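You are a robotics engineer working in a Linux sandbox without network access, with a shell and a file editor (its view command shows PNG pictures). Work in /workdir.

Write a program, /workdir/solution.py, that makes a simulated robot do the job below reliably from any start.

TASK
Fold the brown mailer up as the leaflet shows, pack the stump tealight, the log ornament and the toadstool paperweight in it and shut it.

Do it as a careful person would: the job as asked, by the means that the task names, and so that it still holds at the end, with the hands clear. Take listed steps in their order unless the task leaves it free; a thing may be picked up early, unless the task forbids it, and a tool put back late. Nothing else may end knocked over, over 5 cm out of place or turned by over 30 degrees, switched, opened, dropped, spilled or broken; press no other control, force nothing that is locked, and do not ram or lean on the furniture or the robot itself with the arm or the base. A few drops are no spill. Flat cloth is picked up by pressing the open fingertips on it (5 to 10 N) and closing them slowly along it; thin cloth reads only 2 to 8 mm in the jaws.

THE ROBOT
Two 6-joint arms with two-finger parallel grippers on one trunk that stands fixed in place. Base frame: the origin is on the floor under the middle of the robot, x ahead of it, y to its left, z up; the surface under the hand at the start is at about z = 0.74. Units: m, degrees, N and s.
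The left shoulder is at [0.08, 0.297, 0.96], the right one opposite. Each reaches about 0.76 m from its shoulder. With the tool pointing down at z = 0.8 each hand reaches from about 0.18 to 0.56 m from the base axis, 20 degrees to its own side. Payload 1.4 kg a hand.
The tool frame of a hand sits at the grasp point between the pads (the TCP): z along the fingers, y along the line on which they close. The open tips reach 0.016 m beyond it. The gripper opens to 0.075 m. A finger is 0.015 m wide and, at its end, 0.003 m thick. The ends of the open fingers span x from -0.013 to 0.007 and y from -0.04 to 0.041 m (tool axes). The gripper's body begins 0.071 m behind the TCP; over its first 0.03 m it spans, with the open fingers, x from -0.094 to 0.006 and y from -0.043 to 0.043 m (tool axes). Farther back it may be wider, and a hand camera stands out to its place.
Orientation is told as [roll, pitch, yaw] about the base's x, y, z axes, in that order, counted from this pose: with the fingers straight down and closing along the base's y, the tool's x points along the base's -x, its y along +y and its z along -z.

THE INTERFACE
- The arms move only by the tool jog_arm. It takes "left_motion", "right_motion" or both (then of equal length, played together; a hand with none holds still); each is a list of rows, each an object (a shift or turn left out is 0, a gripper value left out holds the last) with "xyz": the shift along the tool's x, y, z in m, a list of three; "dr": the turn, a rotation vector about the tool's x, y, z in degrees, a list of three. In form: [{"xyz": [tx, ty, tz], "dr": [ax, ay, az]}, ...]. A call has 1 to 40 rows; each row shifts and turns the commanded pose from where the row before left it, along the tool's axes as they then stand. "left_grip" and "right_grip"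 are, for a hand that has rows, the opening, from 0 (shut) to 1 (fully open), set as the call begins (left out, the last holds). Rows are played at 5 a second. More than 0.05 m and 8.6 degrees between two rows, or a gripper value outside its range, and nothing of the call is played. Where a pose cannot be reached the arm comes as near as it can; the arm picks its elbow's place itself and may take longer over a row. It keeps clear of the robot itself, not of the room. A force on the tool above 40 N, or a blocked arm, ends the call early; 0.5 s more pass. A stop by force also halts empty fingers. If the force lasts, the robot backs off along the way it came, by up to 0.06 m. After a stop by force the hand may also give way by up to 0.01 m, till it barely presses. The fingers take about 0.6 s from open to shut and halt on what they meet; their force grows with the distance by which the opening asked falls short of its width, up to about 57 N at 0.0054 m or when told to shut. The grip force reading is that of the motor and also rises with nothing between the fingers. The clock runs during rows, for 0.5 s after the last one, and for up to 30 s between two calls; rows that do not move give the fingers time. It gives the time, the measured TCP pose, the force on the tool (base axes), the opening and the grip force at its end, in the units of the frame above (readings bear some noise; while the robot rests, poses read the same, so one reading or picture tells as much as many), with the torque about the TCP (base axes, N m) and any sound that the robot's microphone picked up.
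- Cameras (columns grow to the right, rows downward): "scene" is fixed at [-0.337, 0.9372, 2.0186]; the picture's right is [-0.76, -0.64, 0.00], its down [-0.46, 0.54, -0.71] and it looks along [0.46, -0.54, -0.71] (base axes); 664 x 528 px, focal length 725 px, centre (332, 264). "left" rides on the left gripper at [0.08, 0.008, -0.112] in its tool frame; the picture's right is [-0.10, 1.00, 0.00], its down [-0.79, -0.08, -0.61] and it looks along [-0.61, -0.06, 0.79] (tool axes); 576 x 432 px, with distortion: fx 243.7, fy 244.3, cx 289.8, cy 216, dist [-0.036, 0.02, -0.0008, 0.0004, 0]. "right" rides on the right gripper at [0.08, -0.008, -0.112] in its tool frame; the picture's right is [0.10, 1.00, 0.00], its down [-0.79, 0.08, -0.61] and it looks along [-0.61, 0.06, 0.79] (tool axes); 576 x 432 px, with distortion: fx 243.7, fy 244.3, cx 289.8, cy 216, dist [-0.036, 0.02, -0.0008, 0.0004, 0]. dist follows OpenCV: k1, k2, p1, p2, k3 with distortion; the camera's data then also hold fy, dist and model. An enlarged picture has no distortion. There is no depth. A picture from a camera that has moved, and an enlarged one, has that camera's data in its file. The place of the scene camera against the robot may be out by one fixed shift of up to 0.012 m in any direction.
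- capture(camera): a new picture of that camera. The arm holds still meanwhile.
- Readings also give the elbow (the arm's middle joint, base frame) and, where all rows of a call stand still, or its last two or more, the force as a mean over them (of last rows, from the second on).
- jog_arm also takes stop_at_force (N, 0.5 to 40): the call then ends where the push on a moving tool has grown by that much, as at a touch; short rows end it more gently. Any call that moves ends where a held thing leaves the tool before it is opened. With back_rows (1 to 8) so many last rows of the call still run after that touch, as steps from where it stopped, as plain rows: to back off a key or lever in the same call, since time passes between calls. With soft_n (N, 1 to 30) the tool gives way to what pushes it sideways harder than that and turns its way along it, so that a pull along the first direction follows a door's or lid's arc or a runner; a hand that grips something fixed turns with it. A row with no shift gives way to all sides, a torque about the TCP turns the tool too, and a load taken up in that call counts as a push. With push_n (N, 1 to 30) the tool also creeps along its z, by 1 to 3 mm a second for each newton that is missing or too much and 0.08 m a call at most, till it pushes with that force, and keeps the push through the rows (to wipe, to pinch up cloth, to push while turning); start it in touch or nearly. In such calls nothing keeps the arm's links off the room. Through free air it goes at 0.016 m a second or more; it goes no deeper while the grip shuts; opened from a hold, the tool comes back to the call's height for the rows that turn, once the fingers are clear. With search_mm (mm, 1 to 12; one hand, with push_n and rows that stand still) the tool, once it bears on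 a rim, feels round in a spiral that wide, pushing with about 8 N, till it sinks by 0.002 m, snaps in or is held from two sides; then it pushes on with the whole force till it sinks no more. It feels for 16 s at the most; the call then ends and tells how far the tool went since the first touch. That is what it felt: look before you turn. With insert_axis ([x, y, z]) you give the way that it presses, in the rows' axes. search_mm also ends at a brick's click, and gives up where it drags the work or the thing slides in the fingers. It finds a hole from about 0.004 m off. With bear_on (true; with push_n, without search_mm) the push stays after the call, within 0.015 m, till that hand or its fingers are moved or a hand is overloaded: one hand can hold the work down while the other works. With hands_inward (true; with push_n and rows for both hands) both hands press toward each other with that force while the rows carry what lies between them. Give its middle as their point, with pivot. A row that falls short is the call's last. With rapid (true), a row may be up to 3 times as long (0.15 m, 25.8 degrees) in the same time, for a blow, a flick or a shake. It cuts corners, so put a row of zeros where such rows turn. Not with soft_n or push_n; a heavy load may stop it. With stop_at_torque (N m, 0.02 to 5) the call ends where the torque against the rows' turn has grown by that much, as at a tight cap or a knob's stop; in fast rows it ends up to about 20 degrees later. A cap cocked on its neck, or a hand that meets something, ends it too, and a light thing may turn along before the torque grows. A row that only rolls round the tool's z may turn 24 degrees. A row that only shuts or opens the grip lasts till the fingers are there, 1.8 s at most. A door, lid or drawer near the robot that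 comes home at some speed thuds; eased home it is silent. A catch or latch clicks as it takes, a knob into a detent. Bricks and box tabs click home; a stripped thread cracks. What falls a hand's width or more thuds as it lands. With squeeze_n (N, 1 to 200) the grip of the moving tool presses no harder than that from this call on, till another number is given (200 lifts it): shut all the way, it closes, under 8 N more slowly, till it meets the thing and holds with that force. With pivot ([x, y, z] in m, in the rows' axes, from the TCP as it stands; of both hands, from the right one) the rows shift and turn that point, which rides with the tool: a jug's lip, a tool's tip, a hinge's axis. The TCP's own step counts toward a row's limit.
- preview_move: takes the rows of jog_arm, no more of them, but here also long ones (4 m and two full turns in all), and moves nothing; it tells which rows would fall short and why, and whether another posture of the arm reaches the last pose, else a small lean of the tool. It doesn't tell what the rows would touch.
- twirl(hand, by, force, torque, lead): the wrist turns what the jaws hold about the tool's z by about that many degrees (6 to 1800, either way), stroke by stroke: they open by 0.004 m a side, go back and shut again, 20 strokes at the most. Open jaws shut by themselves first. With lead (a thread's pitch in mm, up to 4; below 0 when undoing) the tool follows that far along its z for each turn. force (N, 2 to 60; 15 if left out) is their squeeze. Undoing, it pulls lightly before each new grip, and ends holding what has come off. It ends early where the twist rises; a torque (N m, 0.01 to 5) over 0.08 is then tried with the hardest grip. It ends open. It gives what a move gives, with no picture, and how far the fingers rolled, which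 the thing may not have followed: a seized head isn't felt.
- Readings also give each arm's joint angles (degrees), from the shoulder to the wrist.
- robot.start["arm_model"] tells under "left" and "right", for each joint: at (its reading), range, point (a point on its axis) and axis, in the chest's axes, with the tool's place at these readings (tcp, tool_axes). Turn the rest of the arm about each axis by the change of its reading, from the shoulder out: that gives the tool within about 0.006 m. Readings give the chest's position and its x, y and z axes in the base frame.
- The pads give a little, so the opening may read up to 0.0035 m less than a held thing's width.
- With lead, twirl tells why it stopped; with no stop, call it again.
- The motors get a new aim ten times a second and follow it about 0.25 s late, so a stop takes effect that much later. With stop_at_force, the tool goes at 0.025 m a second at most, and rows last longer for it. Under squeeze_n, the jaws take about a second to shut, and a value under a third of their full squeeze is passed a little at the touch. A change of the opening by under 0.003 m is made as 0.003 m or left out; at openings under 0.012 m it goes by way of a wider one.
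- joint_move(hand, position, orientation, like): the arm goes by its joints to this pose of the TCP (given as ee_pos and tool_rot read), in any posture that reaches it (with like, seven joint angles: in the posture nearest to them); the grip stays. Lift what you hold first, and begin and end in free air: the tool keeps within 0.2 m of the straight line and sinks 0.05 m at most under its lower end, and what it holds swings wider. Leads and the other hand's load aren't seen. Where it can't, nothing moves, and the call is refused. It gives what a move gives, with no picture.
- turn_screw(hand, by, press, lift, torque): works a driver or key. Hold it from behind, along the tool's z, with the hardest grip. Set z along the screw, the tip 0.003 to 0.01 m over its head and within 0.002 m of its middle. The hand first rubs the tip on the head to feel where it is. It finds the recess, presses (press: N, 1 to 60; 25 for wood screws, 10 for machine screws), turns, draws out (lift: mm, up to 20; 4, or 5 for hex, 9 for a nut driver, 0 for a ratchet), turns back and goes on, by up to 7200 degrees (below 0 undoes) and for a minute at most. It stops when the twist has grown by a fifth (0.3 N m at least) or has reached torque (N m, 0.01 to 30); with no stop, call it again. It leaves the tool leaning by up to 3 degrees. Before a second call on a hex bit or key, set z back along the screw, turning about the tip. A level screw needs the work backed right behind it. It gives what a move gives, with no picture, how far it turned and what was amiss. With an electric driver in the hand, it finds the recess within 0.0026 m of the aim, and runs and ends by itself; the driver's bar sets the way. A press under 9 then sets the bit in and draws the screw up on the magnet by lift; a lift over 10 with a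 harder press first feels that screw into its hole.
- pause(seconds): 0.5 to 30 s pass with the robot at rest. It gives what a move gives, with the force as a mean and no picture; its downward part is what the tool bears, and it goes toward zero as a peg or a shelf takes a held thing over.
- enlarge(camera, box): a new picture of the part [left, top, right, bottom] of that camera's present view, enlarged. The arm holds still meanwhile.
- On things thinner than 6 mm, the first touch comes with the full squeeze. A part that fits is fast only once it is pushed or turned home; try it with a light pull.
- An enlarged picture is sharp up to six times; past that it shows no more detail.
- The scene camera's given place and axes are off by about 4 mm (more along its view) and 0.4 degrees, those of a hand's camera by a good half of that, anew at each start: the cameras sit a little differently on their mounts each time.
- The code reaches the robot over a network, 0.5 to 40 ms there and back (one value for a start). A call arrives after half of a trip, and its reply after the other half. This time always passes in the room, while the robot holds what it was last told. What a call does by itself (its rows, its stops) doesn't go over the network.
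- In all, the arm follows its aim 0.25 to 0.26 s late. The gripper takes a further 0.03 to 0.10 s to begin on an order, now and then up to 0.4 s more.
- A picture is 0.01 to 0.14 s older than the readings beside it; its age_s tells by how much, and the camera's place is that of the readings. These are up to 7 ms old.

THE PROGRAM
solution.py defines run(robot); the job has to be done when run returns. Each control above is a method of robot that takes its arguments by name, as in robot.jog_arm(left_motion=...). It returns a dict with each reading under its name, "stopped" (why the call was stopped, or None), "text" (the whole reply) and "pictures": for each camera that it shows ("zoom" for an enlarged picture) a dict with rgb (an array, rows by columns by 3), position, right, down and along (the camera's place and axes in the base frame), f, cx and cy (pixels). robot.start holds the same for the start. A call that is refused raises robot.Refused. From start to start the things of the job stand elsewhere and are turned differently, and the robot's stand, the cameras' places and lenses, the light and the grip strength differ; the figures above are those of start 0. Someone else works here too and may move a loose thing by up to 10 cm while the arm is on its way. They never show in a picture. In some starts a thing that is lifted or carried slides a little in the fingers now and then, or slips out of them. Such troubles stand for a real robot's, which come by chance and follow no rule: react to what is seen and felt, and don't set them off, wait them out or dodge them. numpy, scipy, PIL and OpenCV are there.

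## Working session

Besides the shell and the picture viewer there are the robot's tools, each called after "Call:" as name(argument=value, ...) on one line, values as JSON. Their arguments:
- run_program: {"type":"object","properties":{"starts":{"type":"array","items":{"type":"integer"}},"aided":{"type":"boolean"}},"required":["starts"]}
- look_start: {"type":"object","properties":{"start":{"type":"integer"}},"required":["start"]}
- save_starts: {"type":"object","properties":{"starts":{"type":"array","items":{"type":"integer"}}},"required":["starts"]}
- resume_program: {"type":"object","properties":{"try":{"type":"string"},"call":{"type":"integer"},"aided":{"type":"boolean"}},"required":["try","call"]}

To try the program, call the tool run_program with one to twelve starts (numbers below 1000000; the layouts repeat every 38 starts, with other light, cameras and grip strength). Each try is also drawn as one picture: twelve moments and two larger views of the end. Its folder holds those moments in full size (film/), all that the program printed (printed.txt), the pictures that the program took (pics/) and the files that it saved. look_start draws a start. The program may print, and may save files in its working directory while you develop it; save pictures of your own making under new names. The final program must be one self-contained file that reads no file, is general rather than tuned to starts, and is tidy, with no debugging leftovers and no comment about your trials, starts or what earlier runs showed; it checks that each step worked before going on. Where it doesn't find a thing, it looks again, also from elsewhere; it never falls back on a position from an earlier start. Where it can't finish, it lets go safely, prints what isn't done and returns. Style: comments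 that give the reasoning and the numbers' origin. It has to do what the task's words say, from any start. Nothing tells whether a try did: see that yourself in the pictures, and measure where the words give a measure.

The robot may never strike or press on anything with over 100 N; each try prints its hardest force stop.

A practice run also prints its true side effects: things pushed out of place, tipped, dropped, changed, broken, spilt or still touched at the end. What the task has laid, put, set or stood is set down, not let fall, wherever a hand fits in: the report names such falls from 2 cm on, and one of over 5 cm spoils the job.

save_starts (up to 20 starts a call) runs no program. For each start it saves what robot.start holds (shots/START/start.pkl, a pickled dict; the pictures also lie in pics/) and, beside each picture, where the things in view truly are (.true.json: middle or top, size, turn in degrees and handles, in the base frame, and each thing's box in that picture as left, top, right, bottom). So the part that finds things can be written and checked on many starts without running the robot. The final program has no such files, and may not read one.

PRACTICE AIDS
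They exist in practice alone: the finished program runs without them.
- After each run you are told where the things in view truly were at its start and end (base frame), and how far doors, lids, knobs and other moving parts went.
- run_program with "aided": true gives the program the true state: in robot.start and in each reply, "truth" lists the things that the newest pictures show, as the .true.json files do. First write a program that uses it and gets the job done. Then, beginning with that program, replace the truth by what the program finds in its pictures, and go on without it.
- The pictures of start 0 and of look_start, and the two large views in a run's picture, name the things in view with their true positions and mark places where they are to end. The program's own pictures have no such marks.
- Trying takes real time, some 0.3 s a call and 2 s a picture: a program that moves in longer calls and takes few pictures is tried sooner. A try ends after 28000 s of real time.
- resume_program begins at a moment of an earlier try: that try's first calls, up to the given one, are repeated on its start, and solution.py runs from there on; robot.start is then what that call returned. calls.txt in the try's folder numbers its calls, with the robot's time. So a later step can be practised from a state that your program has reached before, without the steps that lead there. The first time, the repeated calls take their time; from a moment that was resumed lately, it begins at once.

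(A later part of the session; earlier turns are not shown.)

View /workdir/v/a.png

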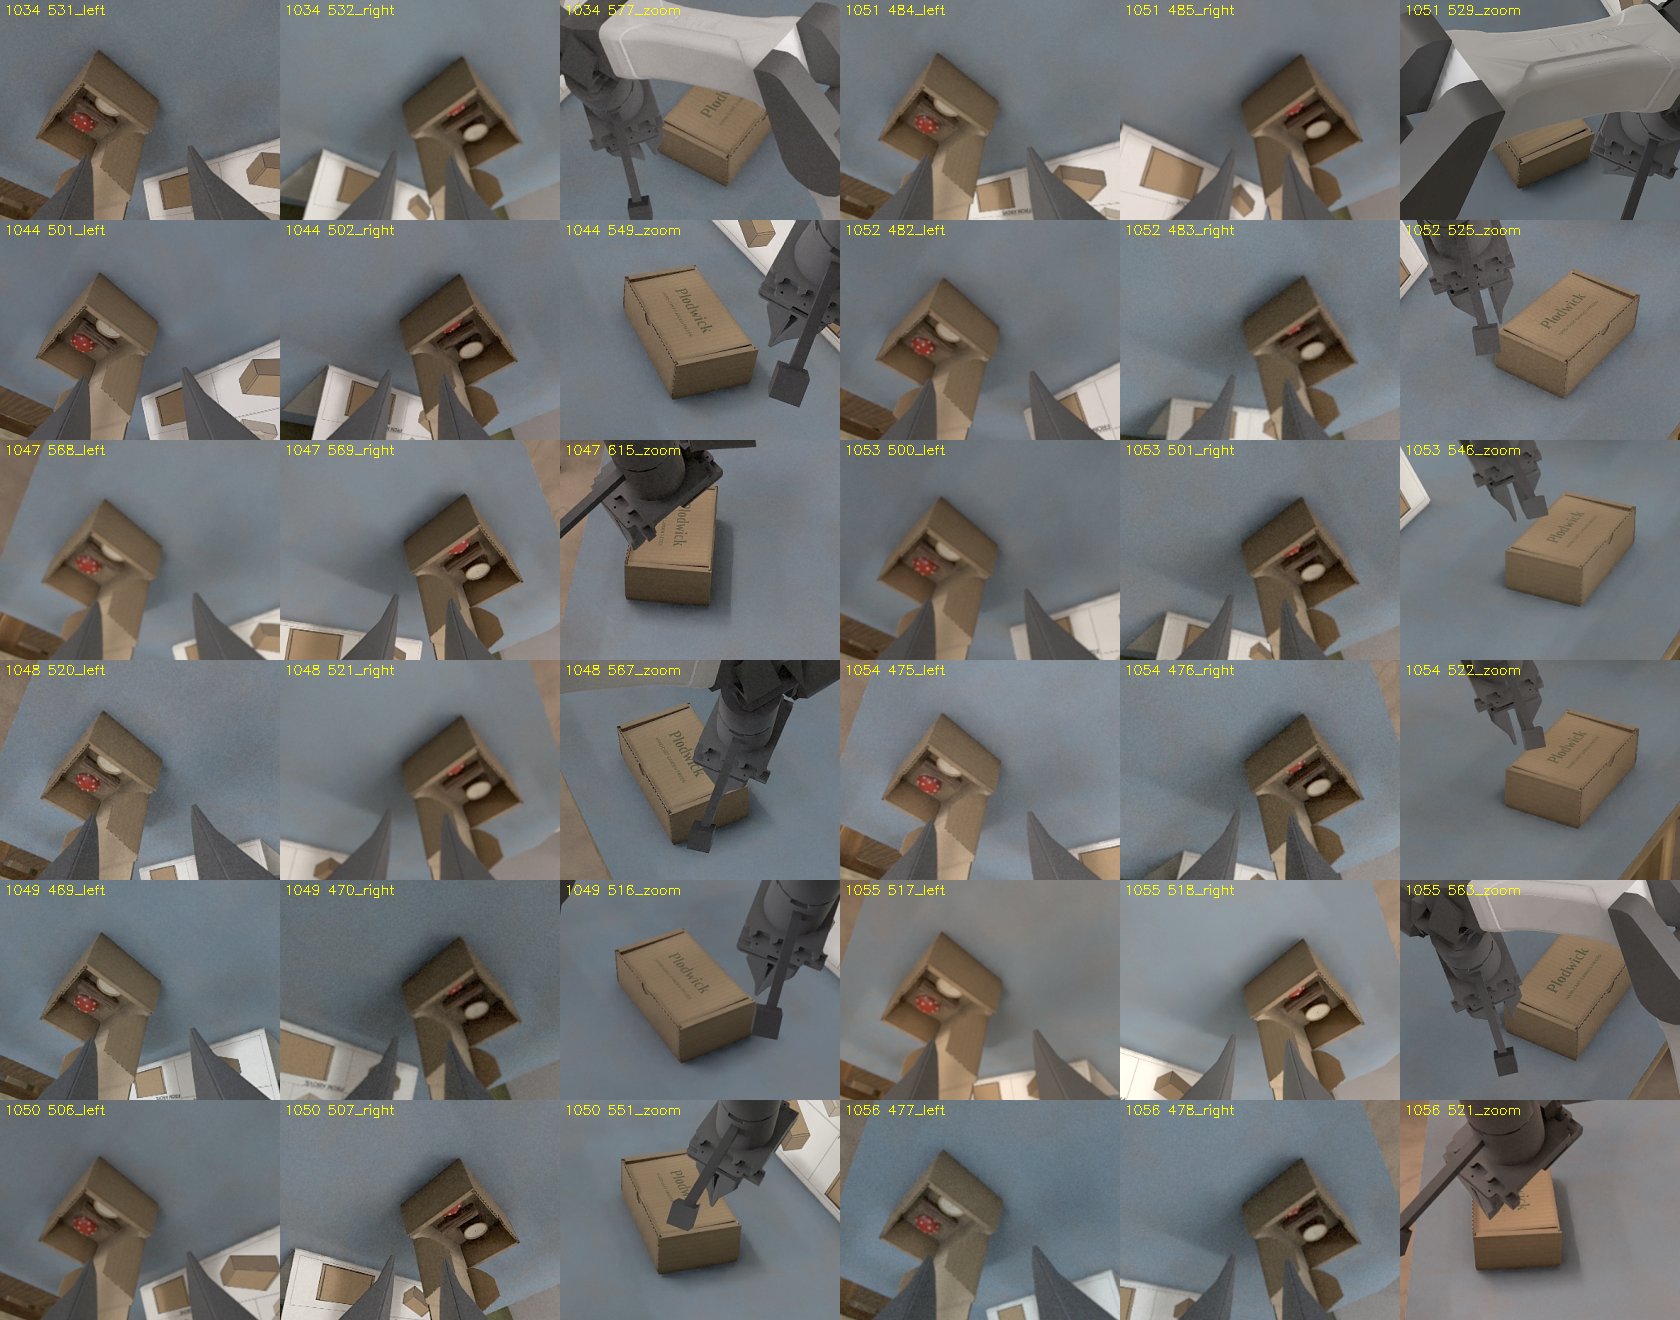

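```bash
cd /workdir; cat src/g_fold.py
```

```text
# --------------------------------------------------------------------- folding

PAD = np.array([0, 12.5, 17.5])         # the inner corner of the outer fingertip, with the fingers 25 mm open
HEEL = np.array([4, 0, 16.5])           # the tips' edge on the camera's side
BAR = np.array([6, 0, -67.5])           # where the fingers' carrier bridges the gap between them
UPPER_TIP = np.array([0, -6, 17])       # the inner fingertip, with the fingers 12 mm open
TCP = np.zeros(3)
TABLE_FRICTION = .45                    # under card
END = {'left': '-', 'right': '+'}       # the box's end on each hand's side while the lid is at the far side


def toward(angle):
    return np.array([cos(angle), sin(angle)])


def upright(angle):
    """(ahead, up) along a panel that has turned by angle from upright toward the robot."""
    return np.array([-sin(angle), cos(angle)])


class Folder(Porter):
    """The moves of the folding. Each begins and ends with the hands clear of the card.

    A crease springs back to about half of the largest angle that it has been bent to, so every
    one that has to stand by itself is bent nearly flat first."""

    def __init__(self, robot):
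        super().__init__(robot)
        self.lid_hand = self.front_hand = self.clamped = None
        self.seated, self.lid_height = set(), np.inf

    def sideways(self):
        return abs(wrap(self.mailer[2] + 90)) > 45

    def over_lid(self, hand):
        """The way in over the standing lid while that is on the hand's side. Only a leaning hand gets this high."""
        ahead = np.clip(390 - self.mailer[0], -50, 25)      # keeps to the middle of the arm's reach
        return [self.at(hand, ahead, 190, 245, 0, 25, 35), self.at(hand, ahead + 20, -25, 245, 0, 35, 20),
                self.at(hand, ahead + 10, -30, 170, -10, 25, 0)]

    def raised(self, hand):
        """The hand's pose lifted so far that it clears the walls and the flaps."""
        return lifted(self.goal[hand], max(0, TABLE + 125 - self.goal[hand][0][2]))

    def stand_by(self):
        """Up, then aside, with the cameras on the mailer."""
        origin = np.r_[self.mailer[:2].clip((370, -60), (470, 60)), TABLE]
        paths = {}
        for hand in HANDS:
            paths[hand] = [self.raised(hand)]
            if hand == self.lid_hand and self.sideways() and self.angle('back') > 45 and self.spot(hand)[1] < 60:
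                paths[hand] = self.over_lid(hand)[::-1]
            R = attitude(-45 * SIDE[hand], 25, -15 * SIDE[hand])
            paths[hand].append((origin + (-30, 220 * SIDE[hand], 200) - R @ TIP, R))
        self.move(paths)

    def withdraw(self):
        """After a move that went wrong: let go and get clear. The hand that moved last goes first,
        while the other one still holds the mailer; fingers that may lie under a flap draw back."""
        for hand in sorted(HANDS, key=lambda hand: hand not in self.last_moved):
            self.settle(hand)
            p, R = self.goal[hand]
            with suppress(Missed):
                self.move({}, grip={hand: min(75, self.opening(hand) + 16)}, rest=3)
            with suppress(Missed):
                self.move({hand: [(p - 60 * abs(R[2, 1]) * R[:, 2], R)]}, step=15)
            with suppress(Missed):
                self.move({hand: [self.raised(hand)]}, step=20)

    # ----------------------------------------------------------- moving the card

    def route(self, target):
        """Places (x, y, yaw) from where the mailer is to target, 20 mm or 6 degrees apart, clear of the leaflet."""
        start = self.mailer
        count = int(max(np.linalg.norm(target[:2] - start[:2]) / 20, abs(target[2] - start[2]) / 6)) + 1
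        route = np.linspace(start, target, count + 1)
        for place in route[1:-1]:
            points = card_points(place, self.belief.angles())
            place[0] -= max(0, (points[:, 0] + 20 - self.rear_at(points[:, 1])).max())
        return route

    @staticmethod
    def dragging(hand, point, force=np.zeros(3)):
        # Close in, the hand leans back to keep its camera off the chest; far out, it leans ahead for reach.
        R = attitude(0, np.interp(point[0], (250, 360, 450, 560), (-20, 15, 15, 35)), -25 * SIDE[hand])
        return pressing(hand, (point - R @ TIP, R), TIP, force)

    def drag_paths(self, route, reserve):
        """For each hand the path of a spot on the card, such that both can follow the route farthest."""
        spots = np.array([(u, v, CARD) for u in (-60, 0, 60) for v in (-70, 0, 85, 165, 228)]
                         + [(s * u, v, CARD) for s in (1, -1) for u, v in ((122, 0), (165, 0), (100, 75), (100, -75))], float)
        paths, points = np.stack([laid(spots, place) for place in route], 1), hand_points(0)

        def room(hand, spot):
            pose = self.dragging(hand, spot)
            return min(self.room(hand, (pose, lifted(pose, 50)), points), self.inside_table(spot) - 25)
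        rooms = {hand: np.array([[room(hand, spot) for spot in path] for path in paths]) for hand in HANDS}
        best = (0, None)
        for i, left in enumerate(paths):
            for j, right in enumerate(paths):
                # 75 mm sideways between the tips let the wrists clear each other.
                slack = np.min([rooms['left'][i], rooms['right'][j], (left[:, 1] - right[:, 1] - 75) / 4], 0)
                count = np.argmin(np.r_[slack > reserve, False])
                apart = np.linalg.norm(spots[i] - spots[j])
                if count > 1 and apart > 160:
                    score = count + slack[:count].min() / 20 + min(apart, 280) / 600
                    if score > best[0]:
                        best = score, {'left': left[:count], 'right': right[:count]}
        if best[1] is None:
            raise Failed('reach the mailer with both hands')
        return best[1]

    def slide_blank(self, target, reserve):
        """Pressed fingertips grip the card better than the table does, so it follows them. The soft arms
        trail by some 20 mm, so they are aimed anew on the way, or the tips would work against each other."""
        route, load = self.route(target)[:9], 5       # a tip creeps over the card by up to 6 mm a step
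        paths = self.drag_paths(route, reserve)

        def both(index, heights, load=0):
            return {hand: [self.dragging(hand, path[index] + z * UP, -load * UP) for z in heights] for hand, path in paths.items()}
        self.move(both(0, (80, 14)), grip={hand: 0 for hand in HANDS})
        self.move(both(0, (2,)), step=6)
        self.move(both(0, (2,), load), step=8)
        last = len(paths['left']) - 1
        for stage in np.array_split(np.arange(1, last + 1), (last + 2) // 3) + [[last]]:
            self.move({hand: [self.dragging(hand, path[k], load * (TABLE_FRICTION * unit(path[k] - path[k - 1]) - UP)) for k in stage]
                       for hand, path in paths.items()}, step=15)
            for hand, path in paths.items():
                p, R = self.pose(hand)
                self.trim[hand] = (self.trim[hand] + (path[stage[-1]] - p - R @ TIP) * (.8, .8, 0)).clip(-25, 25)
        self.relax(*HANDS)
        self.move(both(-1, (2,), load / 2))
        self.move(both(-1, (8, 90)))
        self.belief.reset(self.belief.at['mailer'], route[last], [15, 15, 8])

    def shift_box(self, target):
        """Take the standing front wall between the fingers and move the box by it."""
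        hand = self.lid_hand if self.sideways() else 'left' if target[1] + self.mailer[1] > 0 else 'right'
        route, points = self.route(target), hand_points(40)

        def pose(u, lean, place, v=-54, z=30):
            R = rz(place[2]) @ attitude(90 - 90 * SIDE[hand], lean)
            return laid(np.array([u * SIDE[hand], v, z]), place) - R @ TIP, R
        grip = max((partial(pose, u, lean) for lean in (15, 25, 35) for u in (30, 0, -30)),
                   key=lambda grip: min(5, self.room(hand, [grip(place, z=z) for place in route for z in (30, 80)], points)))
        above = -54 - 50 * cos(self.angle('front'))
        way = self.over_lid(hand) if self.sideways() else [grip(route[0], above, 130)]
        self.go_to([OTHER[hand]], *LOOKOUTS[0])
        self.move({hand: way + [grip(route[0], above, 80)]}, grip={hand: 40})
        self.move({hand: [grip(route[0], above), grip(route[0])]}, step=15)
        self.pinch(hand, 30, 1, 5)
        self.move({hand: [grip(place, z=36) for place in route] + [grip(target)]}, step=25, swing=6)
        self.move({}, grip={hand: 30}, rest=2)
        self.belief.reset(self.belief.at['mailer'], target, [8, 8, 3])
        self.move({hand: [grip(target, z=100)]})

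    # ---------------------------------------------------- the front and back walls

    def on_arc(self, hand, ahead, crease, angle, radius, roll, tip=TIP, gap=0, along=0, across=0):
        """A pose at a panel that stands at angle on a crease, which runs ahead at out = crease. The tip
        is radius from the crease and gap under the panel; it pushes along the panel and across it."""
        out, z = (crease, CARD / 2) + radius * toward(angle) + gap * toward(angle - 90)
        return self.at(hand, ahead, out, z, 0, 0, roll, tip, (0, *(across * toward(angle + 90) - along * toward(angle))))

    def catch_edge(self, hand, ahead, edge, push):
        """Press a pad against the cut edge of card that lies flat. No finger gets under it, but the
        pad's friction takes it up."""
        def pad(out, z, inward=0, down=0):
            return self.at(hand, ahead, out, z, 0, 0, 20, PAD, (0, -inward, -down))
        self.move({hand: [pad(edge + 15, 100), pad(edge + 20, 50), pad(edge + 7, 12)]}, grip={hand: 25})
        self.move({hand: [pad(edge + 7, 1, 0, 2)]}, step=5)
        self.move({hand: [pad(edge, 1, *force) for force in ((3, 4), (6, 4), (push, 3), (push, 1))]}, step=8)

    def start_walls(self, attempt):
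        """Bend the back and the front crease enough for a finger to get under the lid and the front wall.

        The front wall is too short to be raised by its edge against its crease. So the base is tipped
        up with it, about the back crease, until the fingers can take the wall by its faces."""
        holder, hand, lane, push = self.lid_hand, self.front_hand, -28, 11.5 + 1.5 * attempt      # beside the thumb notch

        def anchor(out, z, force=None):
            return self.at(holder, lane, out, z, 90, 30, force=force)

        def by_edge(angle, radius=165, roll=20, along=0, across=0):
            return self.on_arc(hand, lane, -54, angle, radius, roll, PAD, 0, along, across)

        def by_faces(crease, angle, radius):
            return self.on_arc(hand, lane, crease, angle, radius, 62, TCP)
        self.move({holder: [anchor(72, 90), anchor(72, 14)]}, grip={holder: 60})
        self.move({holder: [anchor(72, 3), anchor(72, 5, (0, -5, -22))]}, step=7, swing=3)
        self.measure(('base', 'back'), hands=[hand])
        if self.angle('base') < 8:
            self.catch_edge(hand, lane, 112, push)
            self.move({hand: [by_edge(a, along=push, across=min(1.5, a / 6)) for a in (1, 4, 10, 20, 32, 45, 56)]}, step=45)
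            self.move({hand: [by_edge(45, along=5), by_edge(35, along=3), by_edge(27), by_edge(27, 190, 30)]}, step=20)
            self.expect({'base': 12, 'back': 12, 'front': 5})
            self.measure(('base', 'back'), hands=[hand])
            if self.angle('base') < 7:
                raise Missed
        tilt = max(12, self.angle('base') + self.angle('front') * 45 / 153)     # any lower, and a finger meets the table
        self.move({hand: [by_faces(-54, tilt, 205)]}, grip={hand: 40})
        self.move({hand: [by_faces(-54, tilt, 153)]}, step=20)
        self.pinch(hand, 30, 1, 5)
        self.move({holder: [anchor(72, 12), anchor(97, 90)]})
        self.move({hand: [self.at(hand, lane, *((54, CARD / 2) + 45 * toward(a)), 0, 0, 90 - a, TCP, (0, 0, -4))
                          for a in (30, 40, 52)]}, step=10)
        self.move({hand: [by_faces(54, 28, 45)]}, step=10)
        self.move({}, grip={hand: 25}, rest=2)
        self.move({hand: [by_faces(54, 28, 95)]})
        self.expect({'front': 21, 'base': self.angle('back') / 2})

    def overbend(self, hand, lane, radius, roll, far_enough):
        """Press a wall on, nearly down to the base, and let it come back. From 135 degrees on its ears
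        bear on the side flaps and bend back, which is why the force has to grow."""
        for force in (7, 10, 13, 15, 17, 19, 21, 23, 25):
            self.move({hand: [self.on_arc(hand, lane, 54, min(117 + 3.3 * force, 168), radius, roll, gap=3, across=force)]}, step=10)
            _, out, z = self.spot(hand)
            if np.degrees(np.arctan2(z - CARD / 2, out - 54)) > far_enough:
                break
        self.move({hand: [self.on_arc(hand, lane, 54, a, 45, 45, gap=3) for a in (145, 125, 105, 85, 70)]}, step=15)

    def back_wall(self, far_enough, _):
        """Scoop up the lid by its far end, then slide down it to the back wall."""
        holder, hand = self.front_hand, self.lid_hand

        def hold(out, z, roll=54, force=None):
            return self.at(holder, 0, out, z, 0, 0, roll, force=force)
        self.move({holder: [hold(120, 90, 45), hold(32, 70), hold(32, 18)]}, grip={holder: 0})
        self.move({holder: [hold(32, 3), hold(32, 5, force=(0, -1, -22))]}, step=7, swing=3)
        self.move({hand: [self.at(hand, 0, out, z, 0, 0, 45) for out, z in ((310, 110), (295, 25), (250, 12))]}, grip={hand: 0})
        spiral = ((15, 195), (30, 195), (45, 195), (60, 195), (75, 190), (85, 150), (90, 100), (92, 45))
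        self.move({hand: [self.on_arc(hand, 0, 54, a, r, 45, gap=3, across=150 / r) for a, r in spiral]}, step=25)
        self.move({hand: [self.on_arc(hand, 0, 54, a, 42, 45, gap=3, across=4.5) for a in (105, 125)]}, step=12)
        self.overbend(hand, 0, 46, 35, far_enough)
        self.move({hand: [self.at(hand, 0, 140, 60, 0, 0, 45), self.at(hand, 0, 200, 100, 0, 0, 45)]}, step=25)
        self.expect({'back': 84, 'back ear+': -25, 'back ear-': -25})
        self.expect({'base': 0}, .2)
        self.move({holder: [hold(30, 12, 50), hold(100, 60, 48)]})

    def front_wall(self, _):
        holder, hand, lane = self.lid_hand, self.front_hand, 60      # the hands pass each other
        lean = np.interp(self.mailer[0], (335, 380), (8, 22))       # close in, that keeps the camera off the chest

        def hold(out, z, force=None):
            return self.at(holder, -10, out, z, -25, lean, 0, force=force)
        self.move({holder: self.over_lid(holder) + [hold(-25, 35), hold(24, 18)],
                   hand: [self.at(hand, lane, 150, 60, 0, 0, 48)]}, grip={holder: 0, hand: 0})
        self.move({holder: [hold(24, 3), hold(24, 5, (0, -1, -22))]}, step=7, swing=3)
        self.move({hand: [self.at(hand, lane, 125, 10, 0, 0, 48), self.at(hand, lane, 99, 7, 0, 0, 48)]}, step=20)
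        arc = ((15, 42), (30, 44), (45, 48), (60, 52), (75, 54), (90, 54), (110, 52), (125, 50))
< truncated lines 253-325 >
...              self.move({hand: [pad(195, 50), pad(225, 55), pad(250, 85, 30)]}, step=20)
                self.expect({'top' + end: 5, 'inner' + end: 23}, 3)
                self.measure('inner' + end, hands=[hand])
            if sum(self.side_angles(hand)) >= 15:
                self.move({hand: [self.at(hand, 0, out, z, 0, 0, 50) for out, z in ((255, 70), (245, 20), (200, 10))]},
                          grip={hand: 0}, step=20)
                arc = ((0, 25, 38), (4, 45, 27), (15, 55, 25), (30, 55, 25), (45, 55, 25), (60, 55, 25), (75, 52, 25), (92, 48, 25))
                self.move({hand: [self.on_side(hand, outer, inner, 50, force=1.5, radius=radius) for outer, inner, radius in arc]}, step=15)
                self.move({hand: [self.on_side(hand, outer, 25, 50, radius=30) for outer in (80, 60, 45, 35)]
                           + [self.at(hand, 0, 220, 70, 0, 15, 55), self.at(hand, -20, 225, 140, 0, 15, 30)]}, step=25)
                self.expect({'outer' + end: 38})

    @contextmanager
    def front_clamped(self, hand):
        """Grip the front wall and press the box down by it. This also keeps that wall upright."""
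        def grip(z, ahead=-54, out=45):
            return self.at(hand, ahead, out, z, 90, 35, 0)
        above = -54 - 40 * cos(self.angle('front'))
        self.move({hand: [self.at(hand, above, 150, 125, 70, 25, 0), grip(95, above, 60)]}, grip={hand: 40})
        self.move({hand: [grip(27, above), grip(27)]}, step=25)
        self.pinch(hand, 45, 1, 5)
        self.expect({'front': 90}, 2)
        self.clamped = hand, grip(27)
        self.brace(0, 18)
        yield
        self.brace(0, 0)
        self.move({}, grip={hand: 30}, rest=2)
        self.move({hand: [grip(95, out=60), self.at(hand, -50, 170, 140, 70, 20, 0)]})

    def brace(self, inward, down):
        hand, pose = self.clamped
        self.move({hand: [pressing(hand, pose, TIP, self.bench()[0] @ (0, -SIDE[hand] * inward, -down))]}, step=15, swing=4)

    def straighten_back(self, hand):
        """Draw the back wall upright by its wing. While it leans, its ear's corner stands under the side wall's top."""
        def pose(ahead, out, z=108):
            return self.at(hand, ahead, out, z, 0, 20, 45)
        self.move({hand: [pose(20, 190, 135), pose(130, 175, 115), pose(130, 105)]}, grip={hand: 0})
        self.move({hand: [pose(46, 105)]}, step=15)
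        self.move({hand: [pose(85, 105), pose(85, 175, 125), pose(20, 190, 135)]}, step=25)
        self.expect({'back': 87})

    def crease_top(self, hand):
        """Bend the narrow top of the side wall over with a flat finger. Left to itself the next crease
        gives first, and the tabs then never reach their slots."""
        outer, inner = self.side_angles(hand)

        def press(out, z, inward=0, down=0):
            return self.at(hand, 0, out, z, 0, 30, 55, force=(0, -inward, -down))
        self.move({hand: [self.at(hand, 0, 225, 115, 0, 15, 50), self.on_side(hand, outer, inner, 55, gap=25, radius=22),
                          self.on_side(hand, outer, inner, 55, gap=6, radius=18)]}, grip={hand: 0})
        self.move({hand: [self.on_side(hand, angle, inner + more, 55, force=force, radius=18)
                          for angle, more, force in ((55, 3, 1), (72, 6, 2), (90, 12, 3))]}, step=15)
        for stage in ((77, 76, 4, 4), (73, 68, 5, 9), (70, 60, 4, 15), (70, 57, 3, 22)):
            self.move({hand: [press(*stage)]}, step=15)
        self.move({hand: [press(72, 68), press(100, 85), press(160, 85), self.at(hand, 0, 215, 100, 0, 15, 55)]}, step=25)
        self.expect({'outer' + END[hand]: 50, 'top' + END[hand]: 49, 'inner' + END[hand]: 35})

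    def roll_side(self, hand):
        """Take the side wall between the open fingers. The lower one brings the outer wall upright before
        the upper one rolls the inner wall down, which would else catch on the ears."""
        def fork(outer, radius, roll, lean=30, ahead=0, gap=2, force=4):
            out, z = (93.3, CARD / 2) + radius * toward(outer) + gap * toward(outer - 90)
            return self.at(hand, ahead, out, z, 0, lean, roll, (0, 22, 17.5), (0, *(force * toward(outer + 90))))
        self.move({hand: [self.at(hand, 0, 225, 110, 0, 15, 55), fork(22, 95, 62, 22, force=0), fork(45, 48, 62, 25, gap=14, force=0)]},
                  grip={hand: 44})
        self.move({hand: [fork(60, 46, 60), fork(75, 44, 57), fork(90, 42, 55)]}, step=12)
        self.move({hand: [fork(90, 40, 40), fork(90, 34, 20, 40, 15), fork(90, 27, 0, 52, 32)]}, step=12, swing=6)
        self.expect({'inner' + END[hand]: 45})

    def over_side(self, hand, z, down=0):
        """Astride a side wall, leaning so far that the bar behind the fingers can press on it, at height z."""
        return self.at(hand, -39, 88, z, 0, 52, -8, BAR, (0, 0, -down))

    def press_side(self, hand, locked):
        """Squeeze the two walls together, with the ridge free to rise: the tabs then ride over the base to
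        their slots, and the bar presses them in."""
        for z, squeeze in ((69, 35), (75, 57)):
            self.move({hand: [self.over_side(hand, z)]}, step=12)
            self.move({}, grip={hand: 0}, rest=8, squeeze_n=squeeze)
            if self.opening(hand) < 17:     # three layers of card and some air
                break
        else:
            raise Missed
        self.move({hand: [self.over_side(hand, 62, 26)]}, step=12)
        self.move({}, grip={hand: 0}, rest=4, squeeze_n=10)     # the inner wall slides down as the grip eases
        for down in range(28, 39, 2):       # the tabs take about 28 N, and the robot stops at 40 N
            if not locked() and np.linalg.norm(self.force(hand)) < 35:
                self.move({hand: [self.over_side(hand, 62, down)]}, step=8, rest=3)
        self.move({hand: [self.over_side(hand, 63, 4)]}, step=20)

    def seat_side(self, hand):
        """The tabs click while the wall's top is still 10 degrees short of level. It goes on down once
        the fingers no longer squeeze it."""
        self.move({}, grip={hand: 17}, rest=2)
        self.move({hand: [self.over_side(hand, 62, 24)]}, step=12, rest=2)
        self.seated.add(hand)
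        self.move({hand: [self.over_side(hand, 63, 4)]}, step=20)

    def lock_side(self, hand, locked, _):
        """Roll an inner wall down and press it home. locked tells whether its tabs have clicked."""
        end = END[hand]
        way_out = [self.over_side(hand, 68), self.over_side(hand, 135), self.at(hand, -40, 190, 140, 30, 20, 10)]
        with self.front_clamped(OTHER[hand]):
            if locked() and self.angle('outer' + end) > 80:
                self.move({hand: way_out[::-1]}, grip={hand: 30}, step=25)
            else:
                if self.angle('back') < 82:
                    self.straighten_back(hand)
                if self.side_angles(hand)[1] < 55:
                    self.crease_top(hand)
                self.roll_side(hand)
                try:
                    self.press_side(hand, locked)
                finally:                    # the click counts even if the move was stopped after it
                    if locked():
                        self.expect({panel + end: 90 for panel in ('outer', 'top', 'inner', 'front ear', 'back ear')} | {'back': 88}, 2)
            if locked():
                self.seat_side(hand)
            self.move({}, grip={hand: 30}, rest=2)
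            self.move({hand: way_out}, step=25)

    # -------------------------------------------------------------------- the lid

    def hinge(self):
        """(ahead, z) of the lid's crease."""
        return (54, CARD / 2) + 59 * toward(self.angle('back'))

    def wing(self, hand, _):
        """Sweep a wing round with one finger, then pinch it flat on the lid."""
        lid, finger = self.hinge()[0] + 1, np.array([0, -30.5, 16])

        def sweep(angle, gap=3, radius=36):
            return self.at(hand, lid - radius * sin(angle) + gap * cos(angle), 82.2 + radius * cos(angle) + gap * sin(angle),
                           102, 90, 68, 0, finger)

        def astride(out):
            return self.at(hand, lid - 2, out, 102, 90, 68, 0)
        with self.front_clamped(OTHER[hand]):
            self.move({hand: [self.at(hand, 20, 210, 125, 80, 50, 0), sweep(0, 22, 90), sweep(0, 22)]}, grip={hand: 58})
            for angle in (15, 48, 75, 105, 128):
                if angle > 90:          # the push has turned inward, and the aim ahead would take the finger off the wing
                    self.trim[hand][0] = 0
                self.steer(hand, sweep(angle), finger, (-3.5 * cos(angle), -3.5 * sin(angle), 0), 5, tries=3, step=14)
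            self.relax(hand)
            self.move({hand: [astride(52)]}, step=10)
            self.move({}, grip={hand: 0}, rest=9, squeeze_n=15)
            self.expect({'wing' + END[hand]: 93 if 4.5 < self.opening(hand) < 9 else 45})
            self.move({}, grip={hand: 58}, rest=2)
            self.move({hand: [astride(75), astride(150), self.at(hand, -20, 200, 135, 70, 35, 0)]}, step=20)

    def crease_tuck(self, hand):
        """Grip the tuck flap and bend it to 130 degrees. The wrist turns only so far, so the lid leans back meanwhile."""
        def grip(lid, tuck, radius=29, out=-20):
            ahead, z = self.hinge() + 105 * upright(lid) + radius * upright(lid + tuck)
            return self.at(hand, ahead, out, z, 90, 40, -(lid + tuck))

        def back(lid):      # what the lid's crease asks for
            return np.array([3.7 * cos(lid), 0, 3.7 * sin(lid)])
        lid, tuck = self.angle('lid'), self.angle('tuck')
        self.move({hand: [self.at(hand, 30, 190, 215, 85, 50, 0), self.at(hand, self.hinge()[0], 90, 225, 90, 45, 0), grip(lid, tuck, 60)]},
                  grip={hand: 45})
        self.move({hand: [grip(lid, tuck)]}, step=15)
        self.pinch(hand, 40, 1, 5)
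        self.move({hand: [pressing(hand, grip(lid, tuck), TIP, self.bench()[0] @ back(lid))
                          for lid, tuck in ((-3, 22), (-12, 52), (-25, 85), (-36, 110))]}, step=15)
        self.steer(hand, grip(-47, 131), TIP, back(-47), 4, step=12)
        self.relax(hand)
        self.move({hand: [grip(-33, 100), grip(-18, 72)]}, step=15)
        self.move({}, grip={hand: 30}, rest=2)
        self.expect({'lid': -18, 'tuck': 67})
        self.move({hand: [grip(-18, 70, 72, 10), self.at(hand, 40, 25, 220, 90, 50, -25)]}, step=25)

    def lower_lid(self, hand):
        """Push the lid over from behind, so that it comes to rest about a third shut."""
        def on_lid(lid, lever, gap=3, moment=0):
            ahead, z = self.hinge() + lever * upright(lid) + gap * upright(lid - 90)
            push = moment / lever * upright(lid + 90)
            return self.at(hand, ahead, 8, z, 90, 48, 0, HEEL, (push[0], 0, push[1]))
        self.move({hand: [self.at(hand, 115, 20, 200, 90, 58, 0), self.at(hand, 118, 12, 135, 90, 50, 0)]}, grip={hand: 0})
        arc = ((-20, 75), (-5, 75), (10, 75), (25, 72), (42, 68), (54, 65))
        self.move({hand: [on_lid(lid, lever, 4, 300) for lid, lever in arc]}, step=15)
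        self.steer(hand, on_lid(65, 65), HEEL, np.insert(3.4 * upright(155), 1, 0), 3, step=10)
        self.relax(hand)
        self.move({hand: [on_lid(lid, 65) for lid in (55, 40, 25)] + [self.at(hand, 20, 10, 170, 90, 48, 0)]}, step=15)
        self.expect({'lid': 33})

    def tuck_in(self, hand):
        """With one finger on the lid and one on the tuck flap, fold the flap well under, turn the two
        about the lid's crease till the flap is behind the front wall, and press the lid home."""
        def astride(lid, tuck, on_tuck, on_lid, above=0):
            ridge = self.hinge() + 105 * upright(lid)
            near = ridge + on_tuck * upright(lid + tuck) + 2 * upright(lid + tuck - 90)
            far = ridge - on_lid * upright(lid) + 2.5 * upright(lid - 90)
            (ahead, z), span = (near + far) / 2, far - near
            return self.at(hand, ahead, 8, z + above, 90, 48, -np.degrees(np.arctan2(span[1], span[0])), HEEL), np.linalg.norm(span)

        def press(lid, tilt, force=None, gap=2.5):
            ahead, z = self.hinge() + 50 * upright(lid) + gap * upright(lid - 90)
            return self.at(hand, ahead, 8, z, 90, 48, -tilt, HEEL + (0, 35, 0), force)
        self.move({hand: [astride(self.angle('lid'), 67, 42, 42, above)[0] for above in (35, 4)]}, grip={hand: 72}, step=20)
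        for *stage, ahead, down in ((48, 67, 43, 41, -1, 2), (48, 85, 43, 45, 0, 2), (48, 102, 42, 50, 1, 2),
                                    (49, 118, 40, 55, 1, 2), (59, 118, 40, 55, 0, 3), (70, 118, 40, 55, 0, 3)):
            pose, opening = astride(*stage)
            self.steer(hand, pose, HEEL, (ahead, 0, -down), 2.5, reach=15, grip={hand: opening}, step=8)
        self.relax(hand)
        self.move({hand: [press(lid, tilt, (-1, 0, -down)) for lid, tilt, down in ((72, 20, 6), (75, 5, 6), (82, 0, 8), (90, 0, 12))]},
                  grip={hand: 70}, step=6, swing=6)
        self.expect({'lid': 90, 'tuck': 90}, 3)
        self.move({hand: [press(90, 0, gap=3), press(90, 0, gap=25), self.at(hand, -20, 190, 150, 60, 30, 0)]}, step=15, rest=10)

    def press_lid(self, hand):
        def tip(out, z, down=0):
            return self.at(hand, -25, out, z, 20, 25, 10, force=(0, 0, -down))
        self.move({hand: [tip(130, 135), tip(10, 115), tip(10, 85)]}, grip={hand: 0})
        self.move({hand: [tip(10, 64), tip(10, 62, 8)]}, step=8)
        self.lid_height = self.spot(hand)[2]
        self.move({hand: [tip(10, 68), tip(10, 100)]}, step=15, rest=5)

    @contextmanager
    def ridge_held(self, hand):
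        """Hold the box down by the top of a side wall, where the lid does not come. That ridge is only 7 mm
        wide, so the lower finger first feels for the wall's outer face, which sets the upper one right."""
        def on_ridge(out, z, force=None):
            return self.at(hand, 0, out, z, 0, 20, 60, UPPER_TIP, force)
        self.move({hand: [self.at(hand, -10, 175, 120, 0, 20, 45), on_ridge(106, 80)]}, grip={hand: 12})
        self.steer(hand, on_ridge(97, 67), UPPER_TIP, (0, 0, 0), 2, step=10)
        self.move({hand: [on_ridge(86, 67), on_ridge(86, 57)]}, step=5)
        self.move({hand: [on_ridge(88, 62, (0, -3, -22))]}, step=7, swing=3)
        if self.spot(hand, UPPER_TIP)[2] < 52:
            raise Missed
        yield
        self.relax(hand)
        self.move({hand: [on_ridge(90, 64), on_ridge(98, 70)]}, step=12)
        self.move({hand: [on_ridge(140, 105), self.at(hand, -10, 175, 130, 0, 20, 40)]})

    def shut(self, _):
        if self.angle('lid') < 72:      # from there on the tuck flap is behind the front wall
            with self.ridge_held('left'):
                if self.angle('tuck') < 50:
                    self.crease_tuck('right')
                if self.angle('lid') < 25:
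                    self.lower_lid('right')
                self.tuck_in('right')
        self.press_lid('right')
```

Call:
run_program(starts=[1057,1058,1059,1060,1061,1062,1063,1064,1065,1066,1067,1068], aided=false)

```text
start 1057: the program ran to its end; ended at 744 s after 501 calls; force stops 0; side effects: none; picture: runs/075_start1057/film.png
truly, at the start (base frame, m): brown mailer middle [0.568, -0.049, 0.741], turned 106.0 degrees; stump tealight middle [0.609, 0.499, 0.75], turned -7.0 degrees; brown mailer inside top [0.565, -0.05, 0.743], turned 106.0 degrees; log ornament middle [0.501, 0.439, 0.75], turned 71.0 degrees; toadstool paperweight middle [0.503, -0.292, 0.75], turned 154.0 degrees; brown mailer tuck flap middle [0.334, -0.114, 0.741], turned to -0.0 degrees (shut 90.0, open 0.0); brown mailer lid middle [0.409, -0.093, 0.741], turned to -0.0 degrees (shut 90.0, open 0.0); brown mailer left lid wing middle [0.437, -0.193, 0.741], turned to 0.0 degrees (shut 90.0, open 0.0); brown mailer right lid wing middle [0.381, 0.006, 0.741], turned to 0.0 degrees (shut 90.0, open 0.0); brown mailer back wall middle [0.488, -0.071, 0.741], turned to -0.0 degrees (shut 90.0, open 0.0); brown mailer left back ear middle [0.52, -0.18, 0.741], turned to 0.0 degrees (shut 90.0, open 0.0); brown mailer right back ear middle [0.459, 0.039, 0.741], turned to 0.0 degrees (shut 90.0, open 0.0); brown mailer left outer wall middle [0.602, -0.167, 0.741], turned to -0.0 degrees (shut 90.0, open 0.0); brown mailer right outer wall middle [0.535, 0.07, 0.741], turned to -0.0 degrees (shut 90.0, open 0.0); brown mailer right inner wall middle [0.518, 0.133, 0.741], turned to 0.0 degrees (shut 90.0, open 0.0); brown mailer left wall top middle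 [0.61, -0.199, 0.741], turned to 0.0 degrees (shut 90.0, open 0.0)
truly, at the end (base frame, m): brown mailer right wall top middle [0.429, -0.088, 0.8], turned to 92.9 degrees (shut 90.0, open 0.0); brown mailer left wall top middle [0.426, 0.093, 0.8], turned to 93.5 degrees (shut 90.0, open 0.0); brown mailer right outer wall middle [0.429, -0.091, 0.771], turned to 89.5 degrees (shut 90.0, open 0.0); brown mailer left outer wall middle [0.426, 0.096, 0.771], turned to 89.5 degrees (shut 90.0, open 0.0); brown mailer right lid wing middle [0.43, -0.077, 0.777], turned to 95.0 degrees (shut 90.0, open 0.0); brown mailer right inner wall middle [0.429, -0.084, 0.771], turned to 86.4 degrees (shut 90.0, open 0.0); brown mailer left lid wing middle [0.427, 0.083, 0.777], turned to 94.4 degrees (shut 90.0, open 0.0); brown mailer left inner wall middle [0.426, 0.089, 0.771], turned to 85.8 degrees (shut 90.0, open 0.0); brown mailer lid middle [0.428, 0.003, 0.798], turned to 91.4 degrees (shut 90.0, open 0.0); brown mailer front wall middle [0.373, 0.002, 0.771], turned to 89.3 degrees (shut 90.0, open 0.0); brown mailer tuck flap middle [0.376, 0.002, 0.77], turned to 88.2 degrees (shut 90.0, open 0.0); brown mailer back wall middle [0.481, 0.004, 0.771], turned to 91.2 degrees (shut 90.0, open 0.0)
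truly, parts that move: brown mailer tuck flap turns from 90 (shut) to 0 (open) degrees: -0 at the start, -0.6 to 126.7 on the way, 88.2 at the end; brown mailer lid turns from 90 (shut) to 0 (open) degrees: -0 at the start, -34.8 to 91.4 on the way, 91.4 at the end; brown mailer left lid wing turns from 90 (shut) to 0 (open) degrees: 0 at the start, 0 to 172 on the way, 94.4 at the end; brown mailer right lid wing turns from 90 (shut) to 0 (open) degrees: 0 at the start, 0 to 172 on the way, 95 at the end; brown mailer back wall turns from 90 (shut) to 0 (open) degrees: -0 at the start, -0 to 157.4 on the way, 91.2 at the end; brown mailer left back ear turns from 90 (shut) to 0 (open) degrees: 0 at the start, -65.1 to 172 on the way, 89.5 at the end; brown mailer right back ear turns from 90 (shut) to 0 (open) degrees: 0 at the start, -65.1 to 164.5 on the way, 89.5 at the end; brown mailer left outer wall turns from 90 (shut) to 0 (open) degrees: -0 at the start, -0 to 90.5 on the way, 89.5 at the end
Done: the mailer is folded, packed and shut.

start 1058: the program ran to its end; ended at 684 s after 469 calls; force stops 0; side effects: none; picture: runs/075_start1058/film.png
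truly, at the start (base frame, m): brown mailer middle [0.447, 0.039, 0.741], turned 24.0 degrees; stump tealight middle [0.404, 0.362, 0.75], turned 43.0 degrees; brown mailer inside top [0.446, 0.042, 0.743], turned 24.0 degrees; log ornament middle [0.491, 0.398, 0.75], turned -55.0 degrees; toadstool paperweight middle [0.363, -0.156, 0.75], turned -134.0 degrees; brown mailer left inner wall middle [0.276, -0.039, 0.741], turned to -0.0 degrees (shut 90.0, open 0.0); brown mailer left wall top middle [0.305, -0.025, 0.741], turned to -0.0 degrees (shut 90.0, open 0.0); brown mailer left outer wall middle [0.335, -0.012, 0.741], turned to -0.0 degrees (shut 90.0, open 0.0); brown mailer left front ear middle [0.377, -0.083, 0.741], turned to -0.0 degrees (shut 90.0, open 0.0); brown mailer left back ear middle [0.31, 0.067, 0.741], turned to 0.0 degrees (shut 90.0, open 0.0); brown mailer left lid wing middle [0.285, 0.147, 0.741], turned to 0.0 degrees (shut 90.0, open 0.0); brown mailer front wall middle [0.481, -0.037, 0.741], turned to -0.0 degrees (shut 90.0, open 0.0); brown mailer back wall middle [0.413, 0.115, 0.741], turned to -0.0 degrees (shut 90.0, open 0.0); brown mailer lid middle [0.379, 0.189, 0.741], turned to -0.0 degrees (shut 90.0, open 0.0); brown mailer right front ear middle [0.585, 0.01, 0.741], turned to -0.0 degrees (shut 90.0, open 0.0); brown mailer right outer wall middle [0.559, 0.089, 0.741], turned to -0.0 degrees (shut 90.0, open 0.0)
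truly, at the end (base frame, m): brown mailer right wall top middle [0.438, -0.093, 0.8], turned to 92.5 degrees (shut 90.0, open 0.0); brown mailer left wall top middle [0.436, 0.088, 0.8], turned to 93.3 degrees (shut 90.0, open 0.0); brown mailer left outer wall middle [0.436, 0.091, 0.771], turned to 89.5 degrees (shut 90.0, open 0.0); brown mailer right outer wall middle [0.438, -0.096, 0.771], turned to 89.5 degrees (shut 90.0, open 0.0); brown mailer left inner wall middle [0.436, 0.084, 0.771], turned to 86.0 degrees (shut 90.0, open 0.0); brown mailer left lid wing middle [0.437, 0.077, 0.777], turned to 95.3 degrees (shut 90.0, open 0.0); brown mailer right lid wing middle [0.439, -0.083, 0.777], turned to 94.7 degrees (shut 90.0, open 0.0); brown mailer right inner wall middle [0.438, -0.089, 0.771], turned to 86.8 degrees (shut 90.0, open 0.0); brown mailer lid middle [0.437, -0.003, 0.798], turned to 91.4 degrees (shut 90.0, open 0.0); brown mailer front wall middle [0.383, -0.003, 0.771], turned to 89.3 degrees (shut 90.0, open 0.0); brown mailer tuck flap middle [0.386, -0.003, 0.77], turned to 88.2 degrees (shut 90.0, open 0.0); brown mailer back wall middle [0.49, -0.002, 0.771], turned to 91.1 degrees (shut 90.0, open 0.0)
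truly, parts that move: brown mailer left inner wall turns from 90 (shut) to 0 (open) degrees: -0 at the start, -0 to 112.4 on the way, 86 at the end; brown mailer left wall top turns from 90 (shut) to 0 (open) degrees: -0 at the start, -0 to 99.1 on the way, 93.3 at the end; brown mailer left outer wall turns from 90 (shut) to 0 (open) degrees: -0 at the start, -0 to 94.8 on the way, 89.5 at the end; brown mailer left front ear turns from 90 (shut) to 0 (open) degrees: -0 at the start, -18.3 to 172 on the way, 89.5 at the end; brown mailer left back ear turns from 90 (shut) to 0 (open) degrees: 0 at the start, -54.5 to 172 on the way, 89.5 at the end; brown mailer left lid wing turns from 90 (shut) to 0 (open) degrees: 0 at the start, 0 to 172 on the way, 95.3 at the end; brown mailer front wall turns from 90 (shut) to 0 (open) degrees: -0 at the start, -0.1 to 143.4 on the way, 89.3 at the end; brown mailer back wall turns from 90 (shut) to 0 (open) degrees: -0 at the start, -0 to 154 on the way, 91.1 at the end
Done: the mailer is folded, packed and shut.

start 1059: the program ran to its end; ended at 722 s after 501 calls; force stops 0; side effects: none; picture: runs/075_start1059/film.png
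truly, at the start (base frame, m): brown mailer middle [0.298, -0.093, 0.741], turned -82.0 degrees; stump tealight middle [0.362, 0.397, 0.75], turned 108.0 degrees; brown mailer inside top [0.302, -0.092, 0.743], turned -82.0 degrees; log ornament middle [0.243, 0.233, 0.75], turned -168.0 degrees; toadstool paperweight middle [0.488, -0.28, 0.75], turned -67.0 degrees; brown mailer back wall middle [0.38, -0.081, 0.741], turned to -0.0 degrees (shut 90.0, open 0.0); brown mailer front wall middle [0.215, -0.105, 0.741], turned to 0.0 degrees (shut 90.0, open 0.0); brown mailer right outer wall middle [0.315, -0.214, 0.741], turned to -0.0 degrees (shut 90.0, open 0.0); brown mailer right back ear middle [0.395, -0.193, 0.741], turned to 0.0 degrees (shut 90.0, open 0.0); brown mailer left inner wall middle [0.271, 0.093, 0.741], turned to 0.0 degrees (shut 90.0, open 0.0); brown mailer left outer wall middle [0.28, 0.029, 0.741], turned to -0.0 degrees (shut 90.0, open 0.0); brown mailer left back ear middle [0.363, 0.032, 0.741], turned to 0.0 degrees (shut 90.0, open 0.0); brown mailer lid middle [0.461, -0.069, 0.741], turned to -0.0 degrees (shut 90.0, open 0.0); brown mailer right front ear middle [0.233, -0.217, 0.741], turned to -0.0 degrees (shut 90.0, open 0.0); brown mailer right wall top middle [0.32, -0.247, 0.741], turned to 0.0 degrees (shut 90.0, open 0.0); brown mailer left wall top middle [0.275, 0.061, 0.741], turned to 0.0 degrees (shut 90.0, open 0.0)
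truly, at the end (base frame, m): brown mailer right wall top middle [0.437, -0.093, 0.801], turned to 86.0 degrees (shut 90.0, open 0.0); brown mailer left wall top middle [0.434, 0.087, 0.8], turned to 93.6 degrees (shut 90.0, open 0.0); brown mailer right outer wall middle [0.437, -0.097, 0.771], turned to 89.5 degrees (shut 90.0, open 0.0); brown mailer left outer wall middle [0.434, 0.09, 0.771], turned to 89.5 degrees (shut 90.0, open 0.0); brown mailer right inner wall middle [0.437, -0.09, 0.772], turned to 93.3 degrees (shut 90.0, open 0.0); brown mailer right lid wing middle [0.438, -0.083, 0.777], turned to 95.4 degrees (shut 90.0, open 0.0); brown mailer left lid wing middle [0.435, 0.077, 0.777], turned to 94.9 degrees (shut 90.0, open 0.0); brown mailer left inner wall middle [0.434, 0.083, 0.771], turned to 85.7 degrees (shut 90.0, open 0.0); brown mailer lid middle [0.436, -0.003, 0.798], turned to 91.4 degrees (shut 90.0, open 0.0); brown mailer front wall middle [0.381, -0.004, 0.771], turned to 89.3 degrees (shut 90.0, open 0.0); brown mailer tuck flap middle [0.384, -0.004, 0.77], turned to 88.2 degrees (shut 90.0, open 0.0); brown mailer back wall middle [0.489, -0.002, 0.771], turned to 91.1 degrees (shut 90.0, open 0.0); mailer leaflet middle [0.691, -0.022, 0.873], turned -82.0 degrees
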